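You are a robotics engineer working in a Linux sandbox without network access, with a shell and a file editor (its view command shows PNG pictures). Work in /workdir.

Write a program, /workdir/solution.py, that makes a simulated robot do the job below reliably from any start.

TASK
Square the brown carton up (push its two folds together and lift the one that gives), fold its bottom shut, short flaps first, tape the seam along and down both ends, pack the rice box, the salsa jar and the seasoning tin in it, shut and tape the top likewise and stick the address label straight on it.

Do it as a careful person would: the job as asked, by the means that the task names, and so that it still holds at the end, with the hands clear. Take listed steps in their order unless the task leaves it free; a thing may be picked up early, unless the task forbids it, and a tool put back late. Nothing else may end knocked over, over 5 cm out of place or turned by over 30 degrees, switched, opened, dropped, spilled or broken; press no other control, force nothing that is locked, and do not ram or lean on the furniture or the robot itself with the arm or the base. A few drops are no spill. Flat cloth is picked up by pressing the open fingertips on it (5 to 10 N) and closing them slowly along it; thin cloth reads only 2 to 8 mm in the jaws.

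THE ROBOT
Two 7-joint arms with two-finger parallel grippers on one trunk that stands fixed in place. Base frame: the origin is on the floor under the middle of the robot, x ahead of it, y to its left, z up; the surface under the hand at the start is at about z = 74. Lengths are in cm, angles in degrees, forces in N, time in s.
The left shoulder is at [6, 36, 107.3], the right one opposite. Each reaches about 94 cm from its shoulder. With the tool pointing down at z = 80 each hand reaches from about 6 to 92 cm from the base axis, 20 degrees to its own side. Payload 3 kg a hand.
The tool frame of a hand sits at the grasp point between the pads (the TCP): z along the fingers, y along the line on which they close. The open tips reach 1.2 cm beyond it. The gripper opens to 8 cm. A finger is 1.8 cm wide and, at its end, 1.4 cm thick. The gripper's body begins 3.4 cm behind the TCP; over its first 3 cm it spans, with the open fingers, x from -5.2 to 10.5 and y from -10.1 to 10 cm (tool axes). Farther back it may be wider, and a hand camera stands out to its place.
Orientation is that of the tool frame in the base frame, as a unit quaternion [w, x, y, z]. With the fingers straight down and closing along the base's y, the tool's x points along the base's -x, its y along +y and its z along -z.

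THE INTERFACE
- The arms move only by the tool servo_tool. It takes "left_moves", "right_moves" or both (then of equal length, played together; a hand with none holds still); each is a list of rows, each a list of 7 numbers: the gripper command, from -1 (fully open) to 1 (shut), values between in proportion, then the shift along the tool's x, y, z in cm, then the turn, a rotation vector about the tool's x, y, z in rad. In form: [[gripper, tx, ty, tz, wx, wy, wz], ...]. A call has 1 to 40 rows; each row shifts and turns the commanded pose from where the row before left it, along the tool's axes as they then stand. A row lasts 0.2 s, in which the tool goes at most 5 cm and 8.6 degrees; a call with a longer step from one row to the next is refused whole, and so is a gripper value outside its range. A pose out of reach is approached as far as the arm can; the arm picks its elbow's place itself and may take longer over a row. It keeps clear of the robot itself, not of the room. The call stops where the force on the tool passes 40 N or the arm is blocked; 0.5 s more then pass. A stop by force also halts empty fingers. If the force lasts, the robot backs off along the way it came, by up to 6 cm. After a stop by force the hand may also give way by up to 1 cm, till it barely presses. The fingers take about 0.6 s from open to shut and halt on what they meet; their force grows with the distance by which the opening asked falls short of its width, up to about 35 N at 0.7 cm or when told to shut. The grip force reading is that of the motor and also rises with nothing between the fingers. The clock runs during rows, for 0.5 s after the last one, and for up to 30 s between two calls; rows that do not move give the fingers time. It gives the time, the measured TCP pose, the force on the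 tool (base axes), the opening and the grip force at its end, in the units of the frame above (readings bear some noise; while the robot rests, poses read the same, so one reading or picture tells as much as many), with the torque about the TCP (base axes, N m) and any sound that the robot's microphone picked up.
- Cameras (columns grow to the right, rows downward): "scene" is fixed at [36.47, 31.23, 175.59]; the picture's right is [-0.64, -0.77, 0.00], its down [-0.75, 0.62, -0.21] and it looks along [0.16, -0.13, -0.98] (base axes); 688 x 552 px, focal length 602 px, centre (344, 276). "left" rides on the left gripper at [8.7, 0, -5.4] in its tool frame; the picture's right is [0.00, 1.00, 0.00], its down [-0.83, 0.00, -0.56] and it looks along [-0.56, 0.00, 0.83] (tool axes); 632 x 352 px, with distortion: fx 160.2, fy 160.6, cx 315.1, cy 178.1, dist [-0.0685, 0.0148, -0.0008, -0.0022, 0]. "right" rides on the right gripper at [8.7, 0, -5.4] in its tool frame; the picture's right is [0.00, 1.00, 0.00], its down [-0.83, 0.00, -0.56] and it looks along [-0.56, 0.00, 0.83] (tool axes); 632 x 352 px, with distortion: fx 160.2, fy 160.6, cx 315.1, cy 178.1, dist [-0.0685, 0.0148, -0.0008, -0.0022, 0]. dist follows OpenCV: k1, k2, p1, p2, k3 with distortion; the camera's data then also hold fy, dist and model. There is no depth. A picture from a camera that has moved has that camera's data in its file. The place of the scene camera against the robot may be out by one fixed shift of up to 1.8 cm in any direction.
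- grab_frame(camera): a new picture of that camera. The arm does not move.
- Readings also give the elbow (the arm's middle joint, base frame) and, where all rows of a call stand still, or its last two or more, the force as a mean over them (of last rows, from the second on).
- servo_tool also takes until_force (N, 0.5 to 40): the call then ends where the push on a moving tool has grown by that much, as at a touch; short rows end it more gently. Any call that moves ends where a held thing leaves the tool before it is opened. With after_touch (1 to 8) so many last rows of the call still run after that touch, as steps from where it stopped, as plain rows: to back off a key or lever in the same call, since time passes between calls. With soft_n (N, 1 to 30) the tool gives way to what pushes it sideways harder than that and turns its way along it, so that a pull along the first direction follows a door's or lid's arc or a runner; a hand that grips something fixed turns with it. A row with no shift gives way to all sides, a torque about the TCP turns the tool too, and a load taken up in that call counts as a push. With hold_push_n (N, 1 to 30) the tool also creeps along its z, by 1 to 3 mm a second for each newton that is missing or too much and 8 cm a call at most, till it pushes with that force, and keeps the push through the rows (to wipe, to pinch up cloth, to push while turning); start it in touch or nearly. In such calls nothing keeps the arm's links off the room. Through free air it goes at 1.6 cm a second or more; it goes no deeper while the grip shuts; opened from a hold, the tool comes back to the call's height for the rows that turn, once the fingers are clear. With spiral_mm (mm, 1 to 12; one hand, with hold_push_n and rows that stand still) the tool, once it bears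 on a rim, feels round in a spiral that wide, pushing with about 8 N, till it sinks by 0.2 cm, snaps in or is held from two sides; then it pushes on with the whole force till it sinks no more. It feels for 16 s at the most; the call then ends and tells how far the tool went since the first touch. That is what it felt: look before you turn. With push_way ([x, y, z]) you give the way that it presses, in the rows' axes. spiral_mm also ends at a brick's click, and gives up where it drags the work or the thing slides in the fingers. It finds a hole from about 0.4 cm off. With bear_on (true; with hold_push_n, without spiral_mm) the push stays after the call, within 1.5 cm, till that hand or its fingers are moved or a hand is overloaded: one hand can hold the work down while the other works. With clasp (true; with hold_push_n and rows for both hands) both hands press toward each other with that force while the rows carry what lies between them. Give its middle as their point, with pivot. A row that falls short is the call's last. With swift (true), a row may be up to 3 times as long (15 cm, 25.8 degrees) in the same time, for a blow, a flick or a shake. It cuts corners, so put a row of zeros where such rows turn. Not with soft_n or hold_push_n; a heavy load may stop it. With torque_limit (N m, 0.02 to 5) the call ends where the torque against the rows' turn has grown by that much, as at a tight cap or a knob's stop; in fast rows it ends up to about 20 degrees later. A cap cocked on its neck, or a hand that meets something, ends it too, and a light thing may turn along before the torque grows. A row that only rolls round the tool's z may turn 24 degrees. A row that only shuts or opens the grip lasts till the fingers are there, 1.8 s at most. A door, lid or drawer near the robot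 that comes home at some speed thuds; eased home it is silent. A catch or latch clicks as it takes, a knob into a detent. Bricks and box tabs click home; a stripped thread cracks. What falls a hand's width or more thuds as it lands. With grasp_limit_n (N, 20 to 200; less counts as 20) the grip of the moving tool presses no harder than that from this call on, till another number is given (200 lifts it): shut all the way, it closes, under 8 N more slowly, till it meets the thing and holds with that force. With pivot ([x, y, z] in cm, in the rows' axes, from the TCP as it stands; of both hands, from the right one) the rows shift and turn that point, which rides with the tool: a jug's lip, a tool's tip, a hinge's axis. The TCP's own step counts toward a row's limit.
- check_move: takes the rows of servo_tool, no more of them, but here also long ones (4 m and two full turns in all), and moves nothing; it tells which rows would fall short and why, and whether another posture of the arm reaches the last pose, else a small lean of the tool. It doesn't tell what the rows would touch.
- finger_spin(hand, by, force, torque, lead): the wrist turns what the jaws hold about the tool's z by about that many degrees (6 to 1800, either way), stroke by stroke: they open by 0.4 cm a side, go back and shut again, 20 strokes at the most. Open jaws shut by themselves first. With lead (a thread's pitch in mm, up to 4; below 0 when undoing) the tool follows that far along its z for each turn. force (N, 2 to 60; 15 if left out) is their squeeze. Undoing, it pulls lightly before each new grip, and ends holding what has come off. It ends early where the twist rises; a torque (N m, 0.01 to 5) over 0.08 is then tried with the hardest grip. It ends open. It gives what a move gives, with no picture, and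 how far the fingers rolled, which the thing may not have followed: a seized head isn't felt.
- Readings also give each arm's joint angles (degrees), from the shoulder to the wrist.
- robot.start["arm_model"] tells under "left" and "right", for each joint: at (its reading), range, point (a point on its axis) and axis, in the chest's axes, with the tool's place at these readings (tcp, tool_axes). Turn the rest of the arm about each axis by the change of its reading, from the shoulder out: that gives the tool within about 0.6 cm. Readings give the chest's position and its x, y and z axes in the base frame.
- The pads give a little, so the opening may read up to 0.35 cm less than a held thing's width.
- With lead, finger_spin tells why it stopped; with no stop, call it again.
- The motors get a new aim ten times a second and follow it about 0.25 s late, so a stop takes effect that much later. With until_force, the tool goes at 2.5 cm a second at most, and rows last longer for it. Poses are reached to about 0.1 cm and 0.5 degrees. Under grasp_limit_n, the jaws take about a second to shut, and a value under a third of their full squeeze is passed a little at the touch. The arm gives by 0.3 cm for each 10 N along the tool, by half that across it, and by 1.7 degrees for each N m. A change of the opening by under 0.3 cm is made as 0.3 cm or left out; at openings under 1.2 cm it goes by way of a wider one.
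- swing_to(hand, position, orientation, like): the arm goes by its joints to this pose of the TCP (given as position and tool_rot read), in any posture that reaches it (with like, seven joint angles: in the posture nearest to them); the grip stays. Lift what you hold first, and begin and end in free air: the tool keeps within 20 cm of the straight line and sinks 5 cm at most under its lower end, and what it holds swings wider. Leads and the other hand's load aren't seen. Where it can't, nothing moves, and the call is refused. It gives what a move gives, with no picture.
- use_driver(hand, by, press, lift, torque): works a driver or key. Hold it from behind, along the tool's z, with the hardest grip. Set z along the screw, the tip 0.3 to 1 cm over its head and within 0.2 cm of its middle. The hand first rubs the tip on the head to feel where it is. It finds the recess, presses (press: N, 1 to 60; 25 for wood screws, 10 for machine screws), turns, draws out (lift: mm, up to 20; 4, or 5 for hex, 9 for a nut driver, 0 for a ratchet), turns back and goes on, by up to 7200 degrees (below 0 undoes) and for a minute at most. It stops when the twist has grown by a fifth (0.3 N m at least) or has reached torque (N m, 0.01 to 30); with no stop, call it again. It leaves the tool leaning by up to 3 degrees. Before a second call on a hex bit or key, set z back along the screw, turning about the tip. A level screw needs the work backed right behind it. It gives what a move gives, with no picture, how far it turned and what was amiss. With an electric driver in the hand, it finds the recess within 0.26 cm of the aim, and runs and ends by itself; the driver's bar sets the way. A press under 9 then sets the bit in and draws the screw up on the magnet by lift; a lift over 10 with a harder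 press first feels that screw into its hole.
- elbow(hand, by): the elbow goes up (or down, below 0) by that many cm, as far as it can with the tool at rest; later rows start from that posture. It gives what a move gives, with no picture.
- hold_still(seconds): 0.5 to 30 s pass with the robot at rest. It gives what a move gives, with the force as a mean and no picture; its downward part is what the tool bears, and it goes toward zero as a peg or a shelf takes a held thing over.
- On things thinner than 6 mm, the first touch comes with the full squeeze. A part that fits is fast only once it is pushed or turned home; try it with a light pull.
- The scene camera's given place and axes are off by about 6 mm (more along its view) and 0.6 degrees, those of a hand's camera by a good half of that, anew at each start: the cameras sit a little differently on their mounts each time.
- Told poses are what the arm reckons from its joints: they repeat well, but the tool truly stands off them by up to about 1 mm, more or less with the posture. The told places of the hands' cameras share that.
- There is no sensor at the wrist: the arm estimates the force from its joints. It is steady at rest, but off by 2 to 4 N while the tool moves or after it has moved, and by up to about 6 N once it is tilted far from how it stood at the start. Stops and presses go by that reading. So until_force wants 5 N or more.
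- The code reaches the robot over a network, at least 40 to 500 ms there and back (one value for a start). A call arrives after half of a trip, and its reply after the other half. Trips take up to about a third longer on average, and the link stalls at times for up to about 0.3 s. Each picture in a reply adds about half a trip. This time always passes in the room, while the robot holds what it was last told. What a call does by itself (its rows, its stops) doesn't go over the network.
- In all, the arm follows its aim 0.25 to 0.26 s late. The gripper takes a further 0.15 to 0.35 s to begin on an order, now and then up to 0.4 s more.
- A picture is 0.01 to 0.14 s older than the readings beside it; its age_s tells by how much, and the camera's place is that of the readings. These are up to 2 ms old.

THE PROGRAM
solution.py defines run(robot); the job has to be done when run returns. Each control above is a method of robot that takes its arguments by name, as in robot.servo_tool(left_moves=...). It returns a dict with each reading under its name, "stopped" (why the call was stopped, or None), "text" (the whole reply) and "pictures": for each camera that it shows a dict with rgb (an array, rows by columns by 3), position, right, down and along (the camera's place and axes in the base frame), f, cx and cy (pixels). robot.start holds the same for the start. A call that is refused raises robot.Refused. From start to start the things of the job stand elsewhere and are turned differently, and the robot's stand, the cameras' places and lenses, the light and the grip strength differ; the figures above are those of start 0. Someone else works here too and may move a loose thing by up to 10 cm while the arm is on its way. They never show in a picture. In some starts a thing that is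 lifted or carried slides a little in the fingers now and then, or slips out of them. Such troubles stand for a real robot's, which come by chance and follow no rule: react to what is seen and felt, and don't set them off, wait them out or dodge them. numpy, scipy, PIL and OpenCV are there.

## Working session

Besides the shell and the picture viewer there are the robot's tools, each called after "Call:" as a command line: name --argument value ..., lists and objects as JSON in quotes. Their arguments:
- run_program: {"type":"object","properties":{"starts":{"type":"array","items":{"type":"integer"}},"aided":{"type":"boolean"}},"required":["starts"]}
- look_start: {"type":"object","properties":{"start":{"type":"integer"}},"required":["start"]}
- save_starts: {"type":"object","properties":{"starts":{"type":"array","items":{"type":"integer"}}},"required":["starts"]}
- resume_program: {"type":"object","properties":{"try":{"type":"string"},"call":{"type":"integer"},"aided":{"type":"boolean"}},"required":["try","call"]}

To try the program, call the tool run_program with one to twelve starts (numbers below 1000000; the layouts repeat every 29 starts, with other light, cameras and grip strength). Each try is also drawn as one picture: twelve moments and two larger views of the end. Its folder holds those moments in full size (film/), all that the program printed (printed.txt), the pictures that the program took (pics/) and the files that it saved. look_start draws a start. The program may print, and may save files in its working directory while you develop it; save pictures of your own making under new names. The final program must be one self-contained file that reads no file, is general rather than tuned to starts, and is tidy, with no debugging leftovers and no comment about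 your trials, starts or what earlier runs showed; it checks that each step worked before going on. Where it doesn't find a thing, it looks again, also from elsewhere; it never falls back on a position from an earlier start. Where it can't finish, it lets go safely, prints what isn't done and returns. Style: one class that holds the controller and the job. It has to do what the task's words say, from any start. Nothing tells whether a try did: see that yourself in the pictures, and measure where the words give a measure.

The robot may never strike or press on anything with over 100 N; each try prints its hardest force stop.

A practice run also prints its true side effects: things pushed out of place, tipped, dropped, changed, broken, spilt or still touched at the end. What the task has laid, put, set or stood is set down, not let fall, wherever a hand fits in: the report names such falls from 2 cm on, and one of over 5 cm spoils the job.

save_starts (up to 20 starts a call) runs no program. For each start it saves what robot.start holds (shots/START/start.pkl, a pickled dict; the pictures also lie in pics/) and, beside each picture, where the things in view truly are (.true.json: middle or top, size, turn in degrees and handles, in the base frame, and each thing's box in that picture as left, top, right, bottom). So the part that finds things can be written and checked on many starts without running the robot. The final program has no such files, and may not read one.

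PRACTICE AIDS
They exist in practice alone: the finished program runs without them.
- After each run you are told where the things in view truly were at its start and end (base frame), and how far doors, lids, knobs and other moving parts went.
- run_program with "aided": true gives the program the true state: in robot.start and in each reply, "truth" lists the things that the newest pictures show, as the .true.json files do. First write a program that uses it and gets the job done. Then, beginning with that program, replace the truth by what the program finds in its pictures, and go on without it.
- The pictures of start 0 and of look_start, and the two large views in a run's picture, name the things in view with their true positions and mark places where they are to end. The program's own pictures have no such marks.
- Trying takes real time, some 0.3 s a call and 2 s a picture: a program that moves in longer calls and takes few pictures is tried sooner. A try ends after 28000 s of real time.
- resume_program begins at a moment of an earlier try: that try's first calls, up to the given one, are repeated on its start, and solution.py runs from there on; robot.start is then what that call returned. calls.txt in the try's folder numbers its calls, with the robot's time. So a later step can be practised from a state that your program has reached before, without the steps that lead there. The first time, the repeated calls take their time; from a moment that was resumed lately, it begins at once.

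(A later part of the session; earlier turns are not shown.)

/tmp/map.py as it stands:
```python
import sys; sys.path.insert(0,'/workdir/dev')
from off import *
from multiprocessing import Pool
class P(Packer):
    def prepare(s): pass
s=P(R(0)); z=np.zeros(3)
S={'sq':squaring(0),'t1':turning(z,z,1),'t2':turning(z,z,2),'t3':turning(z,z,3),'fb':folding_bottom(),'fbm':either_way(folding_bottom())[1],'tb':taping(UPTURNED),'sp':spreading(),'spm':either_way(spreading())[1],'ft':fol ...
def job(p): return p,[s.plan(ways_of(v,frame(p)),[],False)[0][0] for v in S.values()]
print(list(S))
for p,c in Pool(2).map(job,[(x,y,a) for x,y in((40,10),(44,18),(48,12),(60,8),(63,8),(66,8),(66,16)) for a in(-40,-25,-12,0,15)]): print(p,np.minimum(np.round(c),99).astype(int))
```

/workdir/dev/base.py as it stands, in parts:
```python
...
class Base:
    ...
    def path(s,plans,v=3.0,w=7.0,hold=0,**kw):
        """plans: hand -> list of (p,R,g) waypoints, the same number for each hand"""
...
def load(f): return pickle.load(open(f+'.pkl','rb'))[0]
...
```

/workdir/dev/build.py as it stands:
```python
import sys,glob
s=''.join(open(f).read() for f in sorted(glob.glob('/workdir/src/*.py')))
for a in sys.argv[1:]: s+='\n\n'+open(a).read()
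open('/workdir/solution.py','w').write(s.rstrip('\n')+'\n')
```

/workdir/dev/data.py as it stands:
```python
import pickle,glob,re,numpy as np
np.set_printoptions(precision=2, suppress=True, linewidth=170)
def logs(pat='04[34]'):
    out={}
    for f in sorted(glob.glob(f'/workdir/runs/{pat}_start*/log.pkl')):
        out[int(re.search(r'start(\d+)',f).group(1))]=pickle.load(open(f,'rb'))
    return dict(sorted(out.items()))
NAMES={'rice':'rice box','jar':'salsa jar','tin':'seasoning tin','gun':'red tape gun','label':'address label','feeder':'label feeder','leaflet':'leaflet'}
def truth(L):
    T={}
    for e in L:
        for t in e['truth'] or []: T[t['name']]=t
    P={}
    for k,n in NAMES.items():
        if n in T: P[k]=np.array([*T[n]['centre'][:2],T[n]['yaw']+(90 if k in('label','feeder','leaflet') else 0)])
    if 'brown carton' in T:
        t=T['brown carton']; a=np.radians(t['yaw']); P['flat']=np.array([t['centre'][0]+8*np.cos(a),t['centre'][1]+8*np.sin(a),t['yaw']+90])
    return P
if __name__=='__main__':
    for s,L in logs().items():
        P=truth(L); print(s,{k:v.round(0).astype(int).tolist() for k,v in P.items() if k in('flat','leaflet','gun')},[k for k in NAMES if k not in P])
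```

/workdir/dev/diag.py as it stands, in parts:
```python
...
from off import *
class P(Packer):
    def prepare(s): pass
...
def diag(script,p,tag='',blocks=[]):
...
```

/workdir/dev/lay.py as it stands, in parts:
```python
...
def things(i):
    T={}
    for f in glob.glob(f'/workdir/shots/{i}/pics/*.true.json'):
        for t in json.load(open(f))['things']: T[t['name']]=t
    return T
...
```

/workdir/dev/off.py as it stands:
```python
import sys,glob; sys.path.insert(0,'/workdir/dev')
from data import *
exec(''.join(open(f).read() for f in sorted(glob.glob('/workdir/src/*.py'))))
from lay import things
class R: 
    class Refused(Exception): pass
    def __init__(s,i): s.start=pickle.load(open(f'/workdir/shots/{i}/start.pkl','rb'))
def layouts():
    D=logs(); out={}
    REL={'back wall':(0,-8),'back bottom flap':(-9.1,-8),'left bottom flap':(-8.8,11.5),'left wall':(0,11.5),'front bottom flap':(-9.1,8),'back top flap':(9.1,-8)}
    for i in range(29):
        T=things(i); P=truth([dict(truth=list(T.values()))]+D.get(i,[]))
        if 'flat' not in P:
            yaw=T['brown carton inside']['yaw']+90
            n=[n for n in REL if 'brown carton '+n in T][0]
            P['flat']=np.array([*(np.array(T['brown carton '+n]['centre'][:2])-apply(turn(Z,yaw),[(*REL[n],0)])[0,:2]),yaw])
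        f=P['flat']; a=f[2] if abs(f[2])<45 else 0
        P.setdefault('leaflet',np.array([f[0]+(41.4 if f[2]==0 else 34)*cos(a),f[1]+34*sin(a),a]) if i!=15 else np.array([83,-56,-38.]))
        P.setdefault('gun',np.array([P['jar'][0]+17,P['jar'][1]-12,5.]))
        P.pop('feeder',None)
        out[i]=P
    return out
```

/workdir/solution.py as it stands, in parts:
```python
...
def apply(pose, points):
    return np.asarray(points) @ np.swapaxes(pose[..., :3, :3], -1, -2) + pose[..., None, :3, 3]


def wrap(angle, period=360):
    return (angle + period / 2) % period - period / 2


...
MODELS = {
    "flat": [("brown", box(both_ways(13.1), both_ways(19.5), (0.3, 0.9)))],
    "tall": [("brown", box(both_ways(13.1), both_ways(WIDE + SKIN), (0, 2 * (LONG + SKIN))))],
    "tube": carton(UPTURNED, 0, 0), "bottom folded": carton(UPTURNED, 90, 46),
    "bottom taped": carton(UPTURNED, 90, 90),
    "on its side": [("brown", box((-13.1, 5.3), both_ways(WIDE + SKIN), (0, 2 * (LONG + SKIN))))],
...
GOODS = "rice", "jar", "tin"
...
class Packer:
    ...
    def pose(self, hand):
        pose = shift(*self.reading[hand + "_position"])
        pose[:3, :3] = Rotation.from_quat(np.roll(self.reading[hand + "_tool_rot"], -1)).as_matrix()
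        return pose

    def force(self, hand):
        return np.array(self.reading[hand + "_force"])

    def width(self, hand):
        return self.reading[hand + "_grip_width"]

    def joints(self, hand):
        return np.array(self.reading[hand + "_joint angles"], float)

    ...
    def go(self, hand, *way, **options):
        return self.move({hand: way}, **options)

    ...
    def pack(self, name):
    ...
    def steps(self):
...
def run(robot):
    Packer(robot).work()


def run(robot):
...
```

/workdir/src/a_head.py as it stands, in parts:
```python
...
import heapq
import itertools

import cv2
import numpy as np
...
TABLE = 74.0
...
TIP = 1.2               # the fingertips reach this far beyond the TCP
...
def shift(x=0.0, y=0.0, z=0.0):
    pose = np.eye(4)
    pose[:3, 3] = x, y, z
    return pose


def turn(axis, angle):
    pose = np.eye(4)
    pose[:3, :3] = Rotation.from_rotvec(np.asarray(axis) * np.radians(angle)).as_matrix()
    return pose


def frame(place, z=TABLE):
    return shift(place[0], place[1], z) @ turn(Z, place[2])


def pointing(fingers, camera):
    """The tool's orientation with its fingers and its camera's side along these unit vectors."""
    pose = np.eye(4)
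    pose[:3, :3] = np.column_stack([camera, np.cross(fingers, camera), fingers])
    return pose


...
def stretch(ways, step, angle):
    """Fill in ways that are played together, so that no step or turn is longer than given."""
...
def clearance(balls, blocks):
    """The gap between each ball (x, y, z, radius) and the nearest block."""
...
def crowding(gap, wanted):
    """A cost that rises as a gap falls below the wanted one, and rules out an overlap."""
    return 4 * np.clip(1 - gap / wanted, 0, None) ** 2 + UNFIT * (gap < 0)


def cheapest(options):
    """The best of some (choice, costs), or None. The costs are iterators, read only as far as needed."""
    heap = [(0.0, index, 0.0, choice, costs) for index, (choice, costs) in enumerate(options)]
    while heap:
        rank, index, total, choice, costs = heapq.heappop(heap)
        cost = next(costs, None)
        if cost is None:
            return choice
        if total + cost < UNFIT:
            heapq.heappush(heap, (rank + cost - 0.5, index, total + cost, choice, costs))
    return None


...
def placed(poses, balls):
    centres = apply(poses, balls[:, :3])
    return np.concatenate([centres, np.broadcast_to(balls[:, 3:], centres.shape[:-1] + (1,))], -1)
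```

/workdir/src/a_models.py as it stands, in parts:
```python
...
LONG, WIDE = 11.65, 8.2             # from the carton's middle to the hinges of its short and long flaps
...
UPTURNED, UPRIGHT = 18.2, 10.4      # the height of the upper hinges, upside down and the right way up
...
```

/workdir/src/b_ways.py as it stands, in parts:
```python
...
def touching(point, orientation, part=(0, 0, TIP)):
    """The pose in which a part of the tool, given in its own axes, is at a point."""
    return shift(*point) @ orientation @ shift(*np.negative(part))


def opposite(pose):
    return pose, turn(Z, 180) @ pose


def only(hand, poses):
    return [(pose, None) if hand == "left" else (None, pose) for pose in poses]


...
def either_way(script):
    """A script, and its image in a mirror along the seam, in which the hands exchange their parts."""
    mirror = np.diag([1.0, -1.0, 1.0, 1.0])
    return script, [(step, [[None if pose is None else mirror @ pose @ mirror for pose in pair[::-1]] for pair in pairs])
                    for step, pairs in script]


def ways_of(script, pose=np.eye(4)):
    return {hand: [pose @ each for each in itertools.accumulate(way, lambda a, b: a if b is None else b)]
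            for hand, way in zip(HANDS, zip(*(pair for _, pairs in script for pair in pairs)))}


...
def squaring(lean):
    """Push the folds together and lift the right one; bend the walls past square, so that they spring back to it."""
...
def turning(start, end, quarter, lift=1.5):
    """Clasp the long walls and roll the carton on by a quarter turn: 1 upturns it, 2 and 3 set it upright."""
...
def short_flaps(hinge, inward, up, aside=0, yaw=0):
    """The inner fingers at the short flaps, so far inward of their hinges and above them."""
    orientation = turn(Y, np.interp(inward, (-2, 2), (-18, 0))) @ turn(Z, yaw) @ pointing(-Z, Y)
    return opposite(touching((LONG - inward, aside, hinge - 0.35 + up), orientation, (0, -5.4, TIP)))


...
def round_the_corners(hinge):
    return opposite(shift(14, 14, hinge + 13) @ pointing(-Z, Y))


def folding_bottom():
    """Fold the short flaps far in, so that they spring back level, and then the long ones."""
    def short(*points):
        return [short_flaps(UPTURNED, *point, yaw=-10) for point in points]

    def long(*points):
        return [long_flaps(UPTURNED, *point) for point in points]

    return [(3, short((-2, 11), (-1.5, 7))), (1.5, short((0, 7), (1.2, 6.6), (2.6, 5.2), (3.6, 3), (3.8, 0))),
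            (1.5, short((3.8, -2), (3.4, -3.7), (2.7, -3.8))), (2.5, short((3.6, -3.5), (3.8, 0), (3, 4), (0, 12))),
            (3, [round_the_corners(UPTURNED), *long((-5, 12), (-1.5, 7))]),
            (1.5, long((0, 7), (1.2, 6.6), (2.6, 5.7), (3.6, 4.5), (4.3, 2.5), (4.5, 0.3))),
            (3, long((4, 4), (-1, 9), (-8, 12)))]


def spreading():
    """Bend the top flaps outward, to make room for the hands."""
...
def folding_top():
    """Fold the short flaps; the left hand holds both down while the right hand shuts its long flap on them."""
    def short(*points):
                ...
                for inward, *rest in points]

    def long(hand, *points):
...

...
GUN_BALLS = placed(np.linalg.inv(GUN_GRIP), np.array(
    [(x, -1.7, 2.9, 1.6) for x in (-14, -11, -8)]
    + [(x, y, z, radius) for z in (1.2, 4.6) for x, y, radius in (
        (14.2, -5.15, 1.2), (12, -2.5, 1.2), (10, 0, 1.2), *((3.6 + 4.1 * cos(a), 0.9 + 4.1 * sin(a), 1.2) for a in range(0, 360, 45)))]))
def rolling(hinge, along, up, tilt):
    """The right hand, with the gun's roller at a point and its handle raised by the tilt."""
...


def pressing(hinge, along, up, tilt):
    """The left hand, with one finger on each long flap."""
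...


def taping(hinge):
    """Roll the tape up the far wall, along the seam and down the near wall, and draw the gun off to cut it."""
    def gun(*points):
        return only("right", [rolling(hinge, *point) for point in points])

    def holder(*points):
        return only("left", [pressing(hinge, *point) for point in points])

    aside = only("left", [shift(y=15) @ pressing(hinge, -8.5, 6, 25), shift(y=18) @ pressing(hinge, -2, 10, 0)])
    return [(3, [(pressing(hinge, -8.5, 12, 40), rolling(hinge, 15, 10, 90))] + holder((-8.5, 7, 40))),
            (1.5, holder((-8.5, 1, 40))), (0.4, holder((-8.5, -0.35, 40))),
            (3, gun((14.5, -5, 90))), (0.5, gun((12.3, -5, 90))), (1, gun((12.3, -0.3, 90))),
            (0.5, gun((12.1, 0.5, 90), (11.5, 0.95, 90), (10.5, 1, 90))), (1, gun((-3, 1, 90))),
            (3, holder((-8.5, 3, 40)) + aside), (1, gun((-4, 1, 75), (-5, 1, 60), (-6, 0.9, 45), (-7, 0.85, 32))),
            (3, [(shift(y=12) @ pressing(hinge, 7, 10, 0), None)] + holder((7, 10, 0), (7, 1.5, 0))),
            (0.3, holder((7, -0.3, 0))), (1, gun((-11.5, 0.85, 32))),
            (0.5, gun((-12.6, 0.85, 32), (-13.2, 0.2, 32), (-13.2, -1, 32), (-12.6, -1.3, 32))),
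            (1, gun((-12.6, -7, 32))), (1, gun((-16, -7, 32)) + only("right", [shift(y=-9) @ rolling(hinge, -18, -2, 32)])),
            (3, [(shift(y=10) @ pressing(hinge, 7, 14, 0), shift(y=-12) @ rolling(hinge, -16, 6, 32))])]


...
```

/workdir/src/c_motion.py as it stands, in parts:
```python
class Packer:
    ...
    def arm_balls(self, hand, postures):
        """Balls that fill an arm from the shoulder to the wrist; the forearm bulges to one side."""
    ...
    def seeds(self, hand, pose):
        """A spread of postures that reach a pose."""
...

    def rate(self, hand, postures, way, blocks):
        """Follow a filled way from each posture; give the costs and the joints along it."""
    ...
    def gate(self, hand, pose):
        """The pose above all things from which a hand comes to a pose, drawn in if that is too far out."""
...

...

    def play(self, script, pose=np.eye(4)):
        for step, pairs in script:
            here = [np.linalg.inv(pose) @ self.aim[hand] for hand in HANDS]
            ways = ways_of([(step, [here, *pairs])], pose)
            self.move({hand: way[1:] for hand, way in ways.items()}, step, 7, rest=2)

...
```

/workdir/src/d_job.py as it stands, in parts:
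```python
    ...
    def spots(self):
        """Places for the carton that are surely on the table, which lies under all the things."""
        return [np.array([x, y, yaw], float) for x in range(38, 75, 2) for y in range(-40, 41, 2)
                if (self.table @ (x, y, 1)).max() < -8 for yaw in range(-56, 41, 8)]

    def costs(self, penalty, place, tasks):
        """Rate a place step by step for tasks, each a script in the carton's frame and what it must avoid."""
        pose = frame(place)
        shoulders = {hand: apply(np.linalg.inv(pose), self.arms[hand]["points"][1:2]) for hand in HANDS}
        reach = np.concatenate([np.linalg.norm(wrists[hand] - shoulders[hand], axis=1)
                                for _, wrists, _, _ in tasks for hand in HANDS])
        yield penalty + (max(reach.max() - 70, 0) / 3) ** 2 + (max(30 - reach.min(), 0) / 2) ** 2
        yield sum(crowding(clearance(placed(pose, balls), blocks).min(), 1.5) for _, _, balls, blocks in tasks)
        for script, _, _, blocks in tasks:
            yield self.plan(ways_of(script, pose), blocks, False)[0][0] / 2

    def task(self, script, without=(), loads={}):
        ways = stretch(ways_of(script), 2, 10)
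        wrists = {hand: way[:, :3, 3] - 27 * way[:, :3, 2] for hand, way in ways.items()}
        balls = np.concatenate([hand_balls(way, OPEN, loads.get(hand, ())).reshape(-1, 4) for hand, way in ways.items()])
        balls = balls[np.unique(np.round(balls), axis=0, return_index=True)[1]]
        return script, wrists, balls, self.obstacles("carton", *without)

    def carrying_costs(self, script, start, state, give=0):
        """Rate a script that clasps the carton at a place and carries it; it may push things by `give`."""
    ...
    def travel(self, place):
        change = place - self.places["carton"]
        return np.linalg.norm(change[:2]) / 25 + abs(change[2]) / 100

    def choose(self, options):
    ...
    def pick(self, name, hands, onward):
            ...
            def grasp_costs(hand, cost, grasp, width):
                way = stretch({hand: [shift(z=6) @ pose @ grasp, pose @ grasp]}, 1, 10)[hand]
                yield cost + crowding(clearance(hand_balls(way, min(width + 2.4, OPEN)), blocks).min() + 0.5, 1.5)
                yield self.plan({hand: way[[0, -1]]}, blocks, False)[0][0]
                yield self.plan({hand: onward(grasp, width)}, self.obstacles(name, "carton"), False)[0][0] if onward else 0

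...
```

```bash
cd /workdir; sed -i 's/^class P(Packer):/class P(Packer):/' dev/diag.py; cat > /tmp/d.py <<'EOF'
import sys; sys.path.insert(0,'/workdir/dev')
from diag import *
for p in[(63,8,-12),(63,8,0),(66,8,-12)]:
    for n,sc in(('fb',folding_bottom()),('sp',spreading()),('ft',folding_top())):
        for k in(0,1):
            if p[2]==0 and k: continue
            diag(either_way(sc)[k],p,n+str(k))
EOF
python /tmp/d.py | paste - - - - - | sed 's/\t */ | /g'
```

```text
fb0 | (63, 8, -12) | 30.5 | l c=0.2 i=17/37 miss=0.1 at [17. -1. 32.] j4 m=24 q=[ 10  51  28  50 -25  75 -80] | r c=0.0 i=20/37 miss=0.1 at [-14. -14.  31.] j4 m=55 q=[-38 -12  74 125  13  59 -48]
fb1 | (63, 8, -12) | 39.7 | l c=0.0 i=13/38 miss=0.0 at [-14.  -1.  15.] j4 m=45 q=[-37  24  67 135 -35  40 -36] | r c=33.9 i=7/38 miss=4.1 at [16.  1. 26.] j4 m=-15 q=[ 30  74   5  11  -8  92 -57]
sp0 | (63, 8, -12) | 28.6 | l c=0.2 i=13/31 miss=0.0 at [21.  0. 14.] j4 m=28 q=[ 13  64  19  54 -26  47 -68] | r c=0.0 i=18/31 miss=0.0 at [-14. -14.  23.] j4 m=50 q=[-31   9  71 130 -12  48 -30]
sp1 | (63, 8, -12) | 36.3 | l c=0.0 i=22/31 miss=0.0 at [ 0.  6. 17.] j1 m=22 q=[ 142  -43 -120  112  -23   45  -71] | r c=34.7 i=7/31 miss=2.9 at [16.  0. 18.] j4 m=-20 q=[ 30  83  -3   6   2  89 -48]
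ft0 | (63, 8, -12) | 29.8 | l c=0.2 i=5/52 miss=0.1 at [15. -0. 22.] j4 m=27 q=[ 10  56  26  53 -22  75 -71] | r c=0.0 i=23/52 miss=0.1 at [-14. -14.  23.] j4 m=50 q=[-21   6  61 130  -7  47 -33]
ft1 | (63, 8, -12) | 47.7 | l c=0.0 i=7/52 miss=0.1 at [-23.  -0.  18.] j4 m=39 q=[  4   0  28 141   7  56 -75] | r c=35.7 i=5/52 miss=4.0 at [15.  0. 22.] j4 m=-20 q=[  33   83 -102    6  101   98  -50]
fb0 | (63, 8, 0) | 24.8 | l c=0.1 i=17/37 miss=0.0 at [17. -1. 32.] j4 m=28 q=[  7  48  28  54 -26  74 -69] | r c=0.0 i=31/37 miss=0.1 at [ 0. -5. 19.] j2 m=52 q=[-17  47  57 101 -30  42 -42]
sp0 | (63, 8, 0) | 4.1 | l c=0.2 i=12/30 miss=0.0 at [21.  0. 14.] j4 m=34 q=[  9  61  19  60 -30  47 -55] | r c=0.0 i=17/30 miss=0.1 at [-14. -14.  23.] j4 m=51 q=[-41  14  77 129 -18  49 -42]
ft0 | (63, 8, 0) | 25.2 | l c=0.1 i=5/52 miss=0.1 at [15.  0. 22.] j4 m=32 q=[  7  52  25  58 -21  73 -61] | r c=0.0 i=23/52 miss=0.1 at [-14. -14.  23.] j4 m=50 q=[-23   6  58 130  -7  47 -50]
fb0 | (66, 8, -12) | 57.8 | l c=25.5 i=18/38 miss=1.6 at [17. -1. 32.] j4 m=6 q=[ 13  61  32  32 -30  83 -82] | r c=0.1 i=12/38 miss=0.1 at [-14.   1.  15.] j2 m=55 q=[  7  44  46  97 -37  56  -1]
fb1 | (66, 8, -12) | 53.7 | l c=0.0 i=14/39 miss=0.0 at [-14.  -1.  15.] j4 m=48 q=[ -1  14  30 132 -12  36 -54] | r c=29.5 i=19/39 miss=8.2 at [17.  1. 32.] j4 m=6 q=[ 31  60  -3  32  -2  82 -59]
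sp0 | (66, 8, -12) | 46.8 | l c=44.0 i=15/31 miss=20.6 at [18.  0. 24.] j1 m=0 q=[164 -78 -96  50 -84  82 -59] | r c=0.0 i=13/31 miss=0.0 at [-21.   0.  14.] j2 m=51 q=[  1  48  54 102 -26  59 -15]
sp1 | (66, 8, -12) | 28.9 | l c=0.0 i=19/32 miss=0.1 at [-14.  14.  23.] j4 m=46 q=[-20   0  33 134   0  46 -89] | r c=26.3 i=14/32 miss=5.4 at [21.  0. 14.] j4 m=11 q=[ 30  71  -4  37  -8  59 -46]
ft0 | (66, 8, -12) | 65.0 | l c=39.3 i=8/52 miss=15.9 at [13.  0. 16.] j1 m=0 q=[164 -82 -99  54 -78  88 -58] | r c=0.0 i=34/52 miss=0.1 at [ 0. -5. 12.] j2 m=51 q=[ -5  48  40 101 -25  30 -35]
ft1 | (66, 8, -12) | 34.1 | l c=0.0 i=8/53 miss=0.1 at [-23.   0.  18.] j4 m=44 q=[  0   5  30 136   4  57 -74] | r c=29.3 i=6/53 miss=6.1 at [15. -0. 22.] j4 m=-1 q=[ 25  69  13  25 -13  86 -46]
```

```bash
cd /workdir; python - <<'EOF'
s=open('src/b_ways.py').read()
s=s.replace('''    orientation = turn(Y, np.interp(inward, (-2, 2), (-18, 0))) @ turn(Z, yaw) @ pointing(-Z, Y)
    return opposite(touching((LONG - inward, aside, hinge - 0.35 + up), orientation, (0, -5.4, TIP)))
''','''    far, near = (touching((LONG - inward, aside, hinge - 0.35 + up), turn(Y, lean) @ turn(Z, yaw) @ pointing(-Z, Y),
                          (0, -5.4, TIP)) for lean in (np.interp(inward, (-1, 3), (-18, 0)), 0))
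    return far, turn(Z, 180) @ near
''')
s=s.replace('''    return opposite(shift(14, 14, hinge + 13) @ pointing(-Z, Y))''','''    return opposite(shift(11, 13, hinge + 11) @ turn(X, -15) @ pointing(-Z, Y))''')
s=s.replace("(3, 4), (0, 12)))","(3, 4), (0, 10)))").replace("long((-5, 12), (-1.5, 7))","long((-4, 11), (-1.5, 7))")
open('src/b_ways.py','w').write(s)
EOF
sed -i 's/for x,y in.*$/for x,y in((42,6),(44,12),(46,18),(50,18),(56,14),(60,8),(60,16),(63,8),(63,14)) for a in(-12,-6,0,6,12)]): print(p,np.minimum(np.round(c),99).astype(int))/' /tmp/map.py; python /tmp/map.py
```

```text
['sq', 't1', 't2', 't3', 'fb', 'fbm', 'tb', 'sp', 'spm', 'ft', 'ftm', 'tt']
(42, 6, -12) [ 0  0  1  1  1  0 81  4  1  1  1 48]
(42, 6, -6) [ 0  0  0  1  1  0 57  1  1  1  1 51]
(42, 6, 0) [ 0  0  0  1  0  0 55  1  1  1  1 84]
(42, 6, 6) [ 0  0  1 97  0  1 61  0  1  0  2 99]
(42, 6, 12) [ 1  1 44 99  0  1 76  0  2  0  2 95]
(44, 12, -12) [ 0  0  0  0  1  0 69  2 23  2 30 42]
(44, 12, -6) [ 0  0  0  0  1  0 45  1  1  1 24 53]
(44, 12, 0) [ 0  0  0  0  0  1 50  1  1  1  1 57]
(44, 12, 6) [ 0  0  0  1  0  1 55  0  2  0  2 61]
(44, 12, 12) [ 0  0  1 98  0  1 78  0  3  0 24 79]
(46, 18, -12) [ 0  0  0  0  2  1 83  1 31  3 44 45]
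(46, 18, -6) [ 0  0  0  0  2  1 66  1 30  2 37 28]
(46, 18, 0) [ 0  0  0  0  1  1 28  0 24  1 30 26]
(46, 18, 6) [ 0  0  0  0  1  1 27  0  2  1  4 32]
(46, 18, 12) [ 0  0  0  1  0  2 31  0  3  0  3 38]
(50, 18, -12) [ 0  0  0  0  4  1 50  2  2  3 29 36]
(50, 18, -6) [ 0  0  0  0  2  1 27  1  2  2 25  2]
(50, 18, 0) [0 0 0 0 1 3 1 1 2 1 2 1]
(50, 18, 6) [ 0  0  0  0  1 30  2  0 25  1  3  2]
(50, 18, 12) [ 0  0  1  0  0 54  2  0 31  0  6  2]
(56, 14, -12) [ 0  0  0  0 26  3 26  3  1 26  1  2]
(56, 14, -6) [ 0  0  0  0 24 30  1 26 24 24  2  1]
(56, 14, 0) [ 0  0  0  0  3 34  0  1 32  1 25  1]
(56, 14, 6) [ 0  0  1  0  1 38  0  1 39  1 37  1]
(56, 14, 12) [ 0  0  1  0  1 59  4  0 30  0 38  2]
(60, 8, -12) [ 0  0  1  0 28  3  1 28  1 28  0  1]
(60, 8, -6) [ 0  0  1  0 27 30  0 24 52  2  2  1]
(60, 8, 0) [ 0  0  1  0 26 53  0  3 32  2  6  1]
(60, 8, 6) [ 0  0  1  0  2 60  1  2 60  1 33  1]
(60, 8, 12) [ 0  0  2  0  1 52 31  1 64  0 60 27]
(60, 16, -12) [ 0  0  1  0 28 28  2 26 26 26 27  1]
(60, 16, -6) [ 0  0  1  0 26 36  0 24 28 25 27  0]
(60, 16, 0) [ 0  0  1  0 24 60  4  3 59 24 59  2]
(60, 16, 6) [ 0  0  1  0  3 63 33  2 64  3 61 40]
(60, 16, 12) [ 0  0  2  0  2 70 31  1 57  2 65 40]
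(63, 8, -12) [ 0  0  2  0 29 35  0 27 34 29 31  0]
(63, 8, -6) [ 0  0  2  0 27 49  0  4 38 27 36  1]
(63, 8, 0) [ 0  0  2  0  4 52  2  4 31  3 27  1]
(63, 8, 6) [ 0  0  2  0  3 56 31  2 52  1 50 31]
(63, 8, 12) [ 0  0  3  0  1 60 29  2 77  1 52 40]
(63, 14, -12) [ 0  0  2  0 29 41  1 27 72 27 28  0]
(63, 14, -6) [ 0  0  1  0 28 71  1 25 72 25 37  1]
(63, 14, 0) [ 0  0  2  0 25 81 31  3 75  4 41 33]
(63, 14, 6) [ 0  0  2  0  4 71 28  2 55  2 70 40]
(63, 14, 12) [ 0  0  3  0  2 77 89  1 66  2 74 36]
```

```bash
cd /workdir; cat > /tmp/d.py <<'EOF'
import sys; sys.path.insert(0,'/workdir/dev')
from diag import *
def pair(script,p):
    ways=ways_of(script,frame(p)); full=stretch({h:[s.gate(h,w[0]),*w] for h,w in ways.items()},6,14)
    O={}
    for h,way in full.items():
        c,tr=s.rate(h,s.seeds(h,way[0]),way,[]); i=np.argsort(c); i=i[c[i]<6]; O[h]=(c[i],tr[i],s.arm_balls(h,tr[i]))
    res=[]
    for i,a in enumerate(O['left'][2]):
        for j,b in enumerate(O['right'][2]):
            g=np.linalg.norm(a[:,2:,None,:3]-b[:,None,2:,:3],axis=-1)-a[:,2:,None,3]-b[:,None,2:,3]
            k=np.unravel_index(g.argmin(),g.shape); res.append((round(g.min(),1),i,j,round(O['left'][0][i]+O['right'][0][j],1),k[0],k[1]+2,k[2]+2))
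    res.sort(reverse=True)
    print(p,len(O['left'][0]),len(O['right'][0]),'top8',[tuple(map(float,r)) for r in res if r[1]<8 and r[2]<8][:1],'all',[tuple(map(float,r)) for r in res[:2]])
for p in[(55,8,8),(56,14,-6),(60,8,-6),(63,8,-6),(63,14,-12)]:
    pair(folding_bottom(),p); pair(folding_top(),p); pair(spreading(),p)
EOF
python /tmp/d.py
```

```text
(55, 8, 8) 29 26 top8 [(3.9, 5.0, 7.0, 0.1, 13.0, 9.0, 13.0)] all [(6.9, 27.0, 25.0, 4.6, 8.0, 9.0, 13.0), (6.9, 27.0, 24.0, 4.2, 8.0, 9.0, 13.0)]
(55, 8, 8) 28 29 top8 [(3.9, 7.0, 5.0, 0.1, 11.0, 10.0, 13.0)] all [(5.5, 25.0, 23.0, 3.6, 16.0, 13.0, 13.0), (5.5, 25.0, 15.0, 2.7, 16.0, 13.0, 13.0)]
(55, 8, 8) 24 25 top8 [(0.3, 7.0, 7.0, 0.1, 0.0, 9.0, 13.0)] all [(5.4, 20.0, 24.0, 4.9, 0.0, 10.0, 13.0), (5.4, 20.0, 23.0, 3.2, 0.0, 10.0, 13.0)]
(56, 14, -6) 24 23 top8 [(-1.1, 6.0, 7.0, 0.2, 7.0, 8.0, 13.0)] all [(2.5, 23.0, 22.0, 6.8, 8.0, 9.0, 12.0), (2.5, 23.0, 21.0, 6.4, 8.0, 9.0, 12.0)]
(56, 14, -6) 28 26 top8 [(-1.0, 7.0, 7.0, 0.1, 9.0, 9.0, 13.0)] all [(2.8, 25.0, 25.0, 2.9, 11.0, 10.0, 13.0), (2.8, 25.0, 24.0, 2.9, 11.0, 10.0, 13.0)]
(56, 14, -6) 23 27 top8 [(-2.3, 6.0, 7.0, 0.2, 0.0, 9.0, 13.0)] all [(4.1, 19.0, 26.0, 4.9, 2.0, 9.0, 12.0), (4.1, 19.0, 25.0, 4.0, 2.0, 9.0, 12.0)]
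(60, 8, -6) 23 26 top8 [(-3.2, 7.0, 7.0, 0.2, 0.0, 9.0, 12.0)] all [(1.7, 22.0, 25.0, 6.5, 0.0, 10.0, 12.0), (1.7, 22.0, 24.0, 6.0, 0.0, 10.0, 12.0)]
(60, 8, -6) 27 20 top8 [(0.8, 7.0, 7.0, 0.3, 10.0, 9.0, 13.0)] all [(2.8, 26.0, 19.0, 6.7, 12.0, 10.0, 13.0), (2.8, 26.0, 11.0, 4.0, 12.0, 10.0, 13.0)]
(60, 8, -6) 22 29 top8 [(-1.1, 7.0, 7.0, 0.3, 0.0, 10.0, 13.0)] all [(1.8, 21.0, 28.0, 8.3, 1.0, 10.0, 13.0), (1.8, 21.0, 27.0, 7.3, 1.0, 10.0, 13.0)]
(63, 8, -6) 23 27 top8 [(-2.8, 7.0, 7.0, 0.3, 8.0, 8.0, 13.0)] all [(-0.7, 14.0, 26.0, 3.4, 14.0, 8.0, 13.0), (-0.7, 14.0, 25.0, 2.8, 14.0, 8.0, 13.0)]
(63, 8, -6) 24 22 top8 [(-3.1, 7.0, 7.0, 0.3, 0.0, 9.0, 13.0)] all [(1.7, 13.0, 21.0, 2.4, 12.0, 10.0, 13.0), (1.7, 13.0, 20.0, 1.7, 12.0, 10.0, 13.0)]
(63, 8, -6) 20 29 top8 [(-0.4, 7.0, 7.0, 0.4, 4.0, 8.0, 13.0)] all [(1.2, 11.0, 28.0, 4.5, 4.0, 8.0, 13.0), (1.2, 11.0, 27.0, 3.6, 4.0, 8.0, 13.0)]
(63, 14, -12) 24 27 top8 [(-4.1, 4.0, 7.0, 0.3, 8.0, 8.0, 13.0)] all [(-2.0, 23.0, 26.0, 6.2, 8.0, 8.0, 12.0), (-2.0, 23.0, 25.0, 5.2, 8.0, 8.0, 12.0)]
(63, 14, -12) 25 24 top8 [(-3.1, 6.0, 7.0, 0.3, 11.0, 9.0, 13.0)] all [(0.5, 23.0, 23.0, 5.1, 12.0, 10.0, 13.0), (0.5, 23.0, 22.0, 4.6, 12.0, 10.0, 13.0)]
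(63, 14, -12) 20 26 top8 [(-2.9, 5.0, 7.0, 0.4, 4.0, 8.0, 13.0)] all [(-0.3, 19.0, 25.0, 7.1, 4.0, 8.0, 12.0), (-0.3, 19.0, 24.0, 4.3, 4.0, 8.0, 12.0)]
```

```bash
cd /workdir; python - <<'EOF'
s=open('src/b_ways.py').read()
s=s.replace('''    far, near = (touching((LONG - inward, aside, hinge - 0.35 + up), turn(Y, lean) @ turn(Z, yaw) @ pointing(-Z, Y),
                          (0, -5.4, TIP)) for lean in (np.interp(inward, (-1, 3), (-18, 0)), 0))
''','''    far, near = (touching((LONG - inward, aside, hinge - 0.35 + up),
                          turn(Y, lean) @ turn(Z, yaw) @ turn(X, -10) @ pointing(-Z, Y), (0, -5.4, TIP))
                 for lean in (np.interp(inward, (-1, 3), (-18, 0)), 0))
''')
s=s.replace("short((3.8, -2), (3.4, -3.7), (2.7, -3.8))), (2.5, short((3.6, -3.5)","short((3.8, -2), (3.3, -3.4), (2.6, -3.5))), (2.5, short((3.6, -3.2)")
open('src/b_ways.py','w').write(s)
EOF
cat > /tmp/d.py <<'EOF'
import sys; sys.path.insert(0,'/workdir/dev')
from diag import *
for p in[(46,18,0),(44,12,0),(46,12,0),(46,8,4),(46,12,-6)]:
    diag(taping(UPTURNED),p,'tb'); diag(taping(UPRIGHT),p,'tt')
EOF
python /tmp/d.py | paste - - - - - | sed 's/\t */ | /g'
```

```text
tb | (46, 18, 0) | 28.0 | l c=25.8 i=19/49 miss=3.5 at [-8. 10. 25.] j4 m=6 q=[ 63 -75 -60 174 -88  64  69] | r c=2.2 i=48/49 miss=0.0 at [-30. -12.  37.] j5 m=4 q=[-64  50 130 163 160  30 -77]
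tt | (46, 18, 0) | 26.1 | l c=24.9 i=21/50 miss=2.6 at [-8. 15. 18.] j4 m=6 q=[-34 -46  68 174  90  28 -50] | r c=1.0 i=49/50 miss=0.0 at [-30. -12.  29.] j5 m=12 q=[-51  50 107 166 152  40 -86]
tb | (44, 12, 0) | 49.5 | l c=25.1 i=20/49 miss=1.9 at [-8. 15. 26.] j4 m=6 q=[-112   81  123  174  -79   73   68] | r c=24.5 i=45/49 miss=0.7 at [-32.  -9.  29.] j4 m=6 q=[-63  45 122 174 157  46 -80]
tt | (44, 12, 0) | 56.6 | l c=28.3 i=21/50 miss=5.8 at [-8. 15. 18.] j4 m=6 q=[-26 -67  81 174  93  45 -30] | r c=28.1 i=49/50 miss=5.7 at [-30. -12.  29.] j4 m=6 q=[-71  54 121 174 149  38 -79]
tb | (46, 12, 0) | 4.1 | l c=1.7 i=20/49 miss=0.1 at [-8. 15. 26.] j4 m=6 q=[-23 -66  58 174  66  46 -23] | r c=2.2 i=43/49 miss=0.1 at [-30.   0.  24.] j5 m=6 q=[-38   6 107 160 158  67 -56]
tt | (46, 12, 0) | 25.0 | l c=1.6 i=21/50 miss=0.0 at [-8. 15. 18.] j4 m=6 q=[-25 -39  70 174  83  19 -34] | r c=23.3 i=49/50 miss=1.5 at [-30. -12.  29.] j4 m=6 q=[-71  55 117 174 144  35 -79]
tb | (46, 8, 4) | 38.5 | l c=1.3 i=20/49 miss=0.0 at [-8. 15. 26.] j4 m=9 q=[-19 -68  63 171  64  48  -8] | r c=37.2 i=45/49 miss=13.8 at [-32.  -9.  29.] j4 m=6 q=[-84  61 125 174 132  30 -64]
tt | (46, 8, 4) | 44.3 | l c=1.4 i=21/50 miss=0.0 at [-8. 15. 18.] j4 m=8 q=[-23 -48  79 172  80  26 -15] | r c=42.9 i=49/50 miss=18.7 at [-30. -12.  29.] j4 m=6 q=[-91  77 119 174 114  15 -54]
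tb | (46, 12, -6) | 37.6 | l c=1.2 i=19/49 miss=0.0 at [-8. 10. 25.] j4 m=9 q=[-103   71  117  171  -90   64   74] | r c=36.4 i=43/49 miss=7.5 at [-30.   0.  24.] j5 m=0 q=[ 98   1 -22 156 164  68 -54]
tt | (46, 12, -6) | 5.0 | l c=1.2 i=21/50 miss=0.0 at [-8. 15. 18.] j4 m=9 q=[-32 -40  71 171  89  24 -49] | r c=3.6 i=49/50 miss=0.0 at [-30. -12.  29.] j5 m=3 q=[-61  49 115 173 161  45 -89]
```

```bash
cd /workdir; python - <<'EOF'
s=open('src/b_ways.py').read()
s=s.replace("[shift(y=15) @ pressing(hinge, -8.5, 6, 25), shift(y=18) @ pressing(hinge, -2, 10, 0)]","[shift(y=6) @ pressing(hinge, -9, 5, 20), shift(y=18) @ pressing(hinge, -3, 9, 0)]")
s=s.replace('''(1, gun((-16, -7, 32)) + only("right", [shift(y=-9) @ rolling(hinge, -18, -2, 32)])),
            (3, [(shift(y=10) @ pressing(hinge, 7, 14, 0), shift(y=-12) @ rolling(hinge, -16, 6, 32))])]''','''(1, gun((-15, -7, 32), (-15, 6, 32))),
            (3, [(shift(y=10) @ pressing(hinge, 7, 14, 0), None)])]''')
open('src/b_ways.py','w').write(s)
EOF
cat > dev/x_dev.py <<'EOF'
import pickle,time,os,glob,traceback
np.set_printoptions(precision=1, suppress=True, linewidth=170)
NAMES={'rice':'rice box','jar':'salsa jar','tin':'seasoning tin','gun':'red tape gun','label':'address label','leaflet':'leaflet'}
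class Count:
    def __init__(s,r): s.r=r; s.n=0; s.start=r.start; s.Refused=r.Refused
    def __getattr__(s,k):
        f=getattr(s.r,k)
        def g(**kw): s.n+=1; return f(**kw)
        return g
class Dev(Packer):
    T={}; nv=0; LOUD=False
    def log(s,*a): print(f"[{s.robot.n} t{s.reading['time']:.0f}]",*a,file=s.out); s.out.flush()
    def note(s,r):
        for t in r.get('truth') or []: s.T[t['name']]=t
        n=len(s.sounds); r=super().note(r)
        if s.sounds[n:] or r.get('stopped'): s.log('   >>',s.sounds[n:],(r.get('stopped') or '')[:90])
        return r
    def carton_truth(s):
        T=s.T
        if 'brown carton' not in T: return ''
        o=' '.join(f"{n.split()[2][:2]}{n.split()[3][0].upper()}{t['now']:.0f}" for n,t in sorted(T.items()) if 'now' in t and 'carton' in n and abs(t['now'])>0.5)
        t=T['brown carton']; return f"{t['centre']} yaw {t['yaw']} tilt {t.get('tilt')} {o}"
    def snap(s,h):
        v=super().snap(h); s.nv+=1
        pickle.dump(dict(view=dict(v,rgb=np.float16(v['rgb']),seen=np.float16(v['seen'])),T=dict(s.T),places=dict(s.places),state=s.state,hand=h,pose=s.pose(h)),open(f'v{s.robot.n:03d}.pkl','wb'))
        return v
    def track(s,views,name,model=None):
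        old=s.places[name].copy(); m=super().track(views,name,model); p=s.places[name]; t=s.T.get(NAMES.get(name))
        if name=='carton': s.log('  see',model,p,f'{m:.2f}','moved',p-old,s.carton_truth())
        elif len(views)==1 or np.linalg.norm((p-old)[:2])>0.8: s.log('  see',name,p,f'{m:.2f}','moved',p-old,'err',t and (p[:2]-t['centre'][:2]).round(2).tolist(),t and round(wrap(p[2]-t['yaw'],90),1))
        return m
    def choose(s,options):
        t=time.process_time(); c=super().choose(options)
        s.log('  chose',[x if not isinstance(x,np.ndarray) or x.ndim==1 else x[:3,[0,3]].T.ravel() for x in c] if isinstance(c,tuple) else c,f'{time.process_time()-t:.0f}s'); return c
    def move(s,ways,*a,**k):
        try: return super().move(ways,*a,**k)
        finally:
            if k.get('rest') or k.get('until_force'): s.log('     mv',*[f"{h[0]} {s.pose(h)[:3,3]} F{s.force(h)} w{s.width(h)}" for h in ways])
    def swing(s,h,*a):
        super().swing(h,*a); s.log('     swing',h,s.joints(h).round(0),'off',np.abs(s.joints(h)-a[1]).max().round(0))
def start(robot,resume=None):
    robot=Count(robot); first=0
    if resume:
        folder,first=resume; folder=glob.glob(f'/workdir/runs/{folder}*')[0]
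        d=pickle.load(open(f'{folder}/state{first}.pkl','rb')); s=Dev.__new__(Dev); s.__dict__.update(d); s.robot=robot; robot.n=d['calls']; s.out=open('log.txt','w'); s.note(robot.start)
    else:
        s=Dev(robot); s.out=open('log.txt','w'); s.note(robot.start)
    return s,first
def save(s,i):
    d={k:v for k,v in s.__dict__.items() if k not in('robot','out')}; d['calls']=s.robot.n; pickle.dump(d,open(f'state{i}.pkl','wb'))
def drive(robot,resume=None,last=99):
    s,first=start(robot,resume); t0=time.time()
    for i,(name,step) in enumerate(s.steps()):
        if i<first: continue
        save(s,i)
        if i>last: break
        s.log('STEP',i,name)
        try: step()
        except Exception as e:
            s.log(traceback.format_exc()); print('FAILED',i,name,repr(e)[:200]); break
        if i==0: s.log(s.places)
    else: save(s,i+1); print('all done')
    s.log('END real',round(time.time()-t0)); return s
EOF
cat > dev/go.sh <<'EOF'
#!/bin/sh
# usage: go.sh "args of drive" [appendix]
cd /workdir; printf 'def run(robot):\n    drive(robot%s)\n' "${1:+,$1}" > /tmp/tail.py; python dev/build.py dev/x_dev.py ${2:-/tmp/tail.py}; python -c "import ast;ast.parse(open('solution.py').read())"
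EOF
chmod +x dev/go.sh
cat > dev/t_plan.py <<'EOF'
import sys,time; sys.path.insert(0,'/workdir/dev')
from off import *
from multiprocessing import Pool
LAY=layouts()
class Done(Exception): pass
class P(Packer):
    def __init__(s,i):
        super().__init__(R(i)); s.log=[]; s.places={('carton' if k=='flat' else k):v.copy() for k,v in LAY[i].items()}
        pts=[apply(frame(p),q) for n,p in s.places.items() for _,q in MODELS['flat' if n=='carton' else n]]
        s.table=ConvexHull(np.concatenate(pts)[:,:2]).equations
    def carry(s,script,end): s.places['carton']=np.array(end)
    def inspect(s,*a): pass
    def perform(s,*a): pass
    def park(s,*a): raise Done
    def choose(s,o):
        t=time.time()
        try: c=super().choose(o)
        except RuntimeError: s.log.append(f'NONE {time.time()-t:.0f}s'); raise
        s.log.append((' '.join(str(x.round(0).astype(int)) if isinstance(x,np.ndarray) and x.ndim==1 else '' if isinstance(x,np.ndarray) else str(x) for x in c) if isinstance(c,tuple) else str(c.round(0).astype(int)))+f' {time.time()-t:.0f}s'); return c
def job(i):
    s=P(i)
    for st,f in(('flat',s.square),('tall',s.upturn),('bottom taped',s.turn_over),('on its side',s.turn_over)):
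        s.state=st
        try: f()
        except RuntimeError:
            if st=='flat' and abs(s.places['carton'][2])>45: s.places['carton'][2]=0
    s.state='spread'
    for n in GOODS:
        try: s.pack(n)
        except (Done,RuntimeError): del s.places[n]
    return i,LAY[i]['flat'].round(0).astype(int),' | '.join(s.log)
if __name__=='__main__':
    for r in Pool(2).imap(job,[int(a) for a in sys.argv[1:]] or range(29)): print(*r,flush=True)
EOF
export OMP_NUM_THREADS=1; time timeout 550 python dev/t_plan.py 28 0 5 14 3 4
```

```text
real	9m10.016s
user	0m0.449s
sys	0m0.396s
```

```bash
cd /workdir; pkill -f t_plan; cat > /tmp/p.py <<'EOF'
import sys; sys.path.insert(0,'/workdir/dev')
from t_plan import *
s=P(28); t=time.time(); print(len(s.spots()),time.time()-t)
z=np.zeros(3)
for lean in(0,12):
    t=time.time(); T=[s.task(squaring(lean)),s.task(turning(z,z,1))]; print('task',time.time()-t,[len(x[2]) for x in T])
    t=time.time(); print([(round(c,1),round(time.time()-t,3)) for c in s.costs(0,s.places['carton'],T)])
    for x in T:
        g=clearance(placed(frame(s.places['carton']),x[2]),x[3]); print(g.min(),x[2][g.argmin()])
s.state='tall'; st=s.places['carton']
T=[s.task(taping(UPTURNED),['gun'],{'right':GUN_BALLS}),s.task(folding_bottom()),s.task(turning(z,z,2))]; print([len(x[2]) for x in T])
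for p in[(55,8,8),(52,16,0),(52,12,0)]:
    p=np.array(p,float); t=time.time(); print([(round(c,1),round(time.time()-t,3)) for c in itertools.chain(s.costs(0,p,T),s.carrying_costs(turning(st,p,1),st,'tall'))])
    for x in T:
        g=clearance(placed(frame(p),x[2]),x[3]); print('  ',g.min(),x[2][g.argmin()])
EOF
OMP_NUM_THREADS=1 timeout 100 python /tmp/p.py
```

```text
4953 0.006753683090209961
task 0.027300596237182617 [2298, 1442]
[(0.0, 0.0), (np.float64(24.9), 0.005), (np.float64(0.0), 0.294), (np.float64(0.0), 0.52)]
-0.16784213645942603 [ -8.1  -21.39   6.86   2.1 ]
2.7999999999999945 [ 6.   34.55 15.1   4.8 ]
task 0.02569580078125 [2269, 1442]
[(0.0, 0.0), (np.float64(0.4), 0.006), (np.float64(0.0), 0.319), (np.float64(0.0), 0.508)]
1.0000087009353713 [ -8.1  -20.13   6.92   2.1 ]
2.7999999999999945 [ 6.   34.55 15.1   4.8 ]
[3302, 2338, 1512]
[(np.float64(3.9), 0.003), (np.float64(0.0), 0.009), (np.float64(0.1), 0.233), (np.float64(0.0), 0.436), (np.float64(0.3), 0.635), (np.float64(0.0), 0.641), (np.float64(367.1), 0.652), (np.float64(266.8), 0.927)]
   10.604325359224278 [-15.   -2.   11.2   1.2]
   12.222786068537763 [-16.13  -9.06  20.68   2.  ]
   1.4455854362286709 [  4.27 -22.05   9.74   2.5 ]
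[(np.float64(0.2), 0.003), (np.float64(0.0), 0.012), (np.float64(0.3), 0.248), (np.float64(0.0), 0.431), (np.float64(0.0), 0.641), (np.float64(0.0), 0.646), (np.float64(364.1), 0.657), (np.float64(264.2), 0.915)]
   15.964092757665185 [-26.21 -24.    23.77   4.8 ]
   17.506957320301424 [21.85 -1.2  21.05  2.1 ]
   2.394928907302539 [-13.11 -22.55  11.83   2.5 ]
[(np.float64(1.9), 0.003), (np.float64(0.0), 0.009), (np.float64(0.2), 0.234), (np.float64(0.0), 0.431), (np.float64(0.0), 0.626), (np.float64(0.0), 0.632), (np.float64(364.1), 0.645), (np.float64(261.7), 0.899)]
   16.001605191269856 [-26.21 -24.    23.77   4.8 ]
   15.300980215773052 [-15.43  -9.06  20.78   2.  ]
   1.8353152372406107 [  4.27 -22.05   9.74   2.5 ]
```

```bash
cd /workdir; python - <<'EOF'
s=open('src/b_ways.py').read()
s=s.replace("def ways_of(script, pose=np.eye(4)):","def ways_of(script, pose=shift(z=TABLE)):")
open('src/b_ways.py','w').write(s)
s=open('src/c_motion.py').read()
s=s.replace("def play(self, script, pose=np.eye(4)):","def play(self, script, pose=shift(z=TABLE)):")
open('src/c_motion.py','w').write(s)
s=open('src/a_head.py').read()
s=s.replace('''    while heap:
        rank,''','''    give_up = time.process_time() + 90
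    while heap and time.process_time() < give_up:
        rank,''').replace("import itertools\n","import itertools\nimport time\n")
open('src/a_head.py','w').write(s)
s=open('src/d_job.py').read()
s=s.replace("ways = stretch(ways_of(script), 2, 10)","ways = stretch(ways_of(script, np.eye(4)), 2, 10)")
s=s.replace('''for x in range(38, 75, 2) for y in range(-40, 41, 2)
                if (self.table @ (x, y, 1)).max() < -8 for yaw in range(-56, 41, 8)]''','''for x in range(40, 73, 2) for y in range(-40, 31, 2)
                if self.support((x, y)) > 4 for yaw in range(-42, 37, 6)]

    def support(self, place):
        return -(self.table @ (*place[:2], 1)).max()''')
s=s.replace("yield penalty + (max(reach.max() - 70, 0) / 3) ** 2 + (max(30 - reach.min(), 0) / 2) ** 2","yield penalty + (max(reach.max() - 74, 0) / 3) ** 2 + (max(27 - reach.min(), 0) / 2) ** 2")
s=s.replace('''        return np.linalg.norm(change[:2]) / 25 + abs(change[2]) / 100
''','''        return (np.linalg.norm(change[:2]) / 25 + abs(change[2]) / 100 + (max(9 - self.support(place), 0) / 2.5) ** 2
                + ((place[2] - 0.4 * (place[1] - 10)) / 14) ** 2)
''')
open('src/d_job.py','w').write(s)
EOF
export OMP_NUM_THREADS=1; time timeout 550 python dev/t_plan.py 28 0 5 14 3 4
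```

```text
28 [52 16  0] [52 16  0] 12 None 1s | [48 14  0] 1s | [50 18  6] 2s | [48 20 12] 2s | left  4.0 0s | left  5.4 0s | left  5.6 0s
0 [46 16  0] [46 16  0] 12 None 1s | [46 16  6] 1s | [48 14  6] 2s | [48 14  6] 2s | left  4.0 0s | left  5.4 0s | left  3.4 0s
5 [56 11  0] [60  8  0] 0 ('left', 0) 50s | [54 10 -6] 1s | [60  6  0] 2s | [60  4  0] 2s | left  4.0 0s | left  5.4 0s | left  3.4 0s
14 [45 10 -6] [45 10 -6] 12 None 1s | [50 10 -6] 10s | [46 14 12] 18s | [46 16 12] 2s | NONE 0s | left  5.4 0s | left  3.4 0s
3 [72 16  0] [72 16  0] 12 None 1s | [62  6  0] 11s | [64 12 -6] 1s | [64 12 -6] 1s | left  4.0 0s | left  5.4 0s | left  3.4 0s
4 [57 12 80] NONE 90s | [50 14  0] 1s | [48 14  0] 1s | [48 14  0] 1s | left  4.0 0s | left  5.4 0s | left  5.6 0s
real	2m30.389s
user	3m30.387s
sys	0m0.657s
```

```bash
cd /workdir; python - <<'EOF'
s=open('src/d_job.py').read()
s=s.replace('''                yield cost + crowding(''','''                yield np.linalg.norm(pose[:3, 3] - self.arms[hand]["points"][1]) / 15
                yield cost + crowding(''')
open('src/d_job.py','w').write(s)
EOF
dev/go.sh
```

```text
(no output)
```

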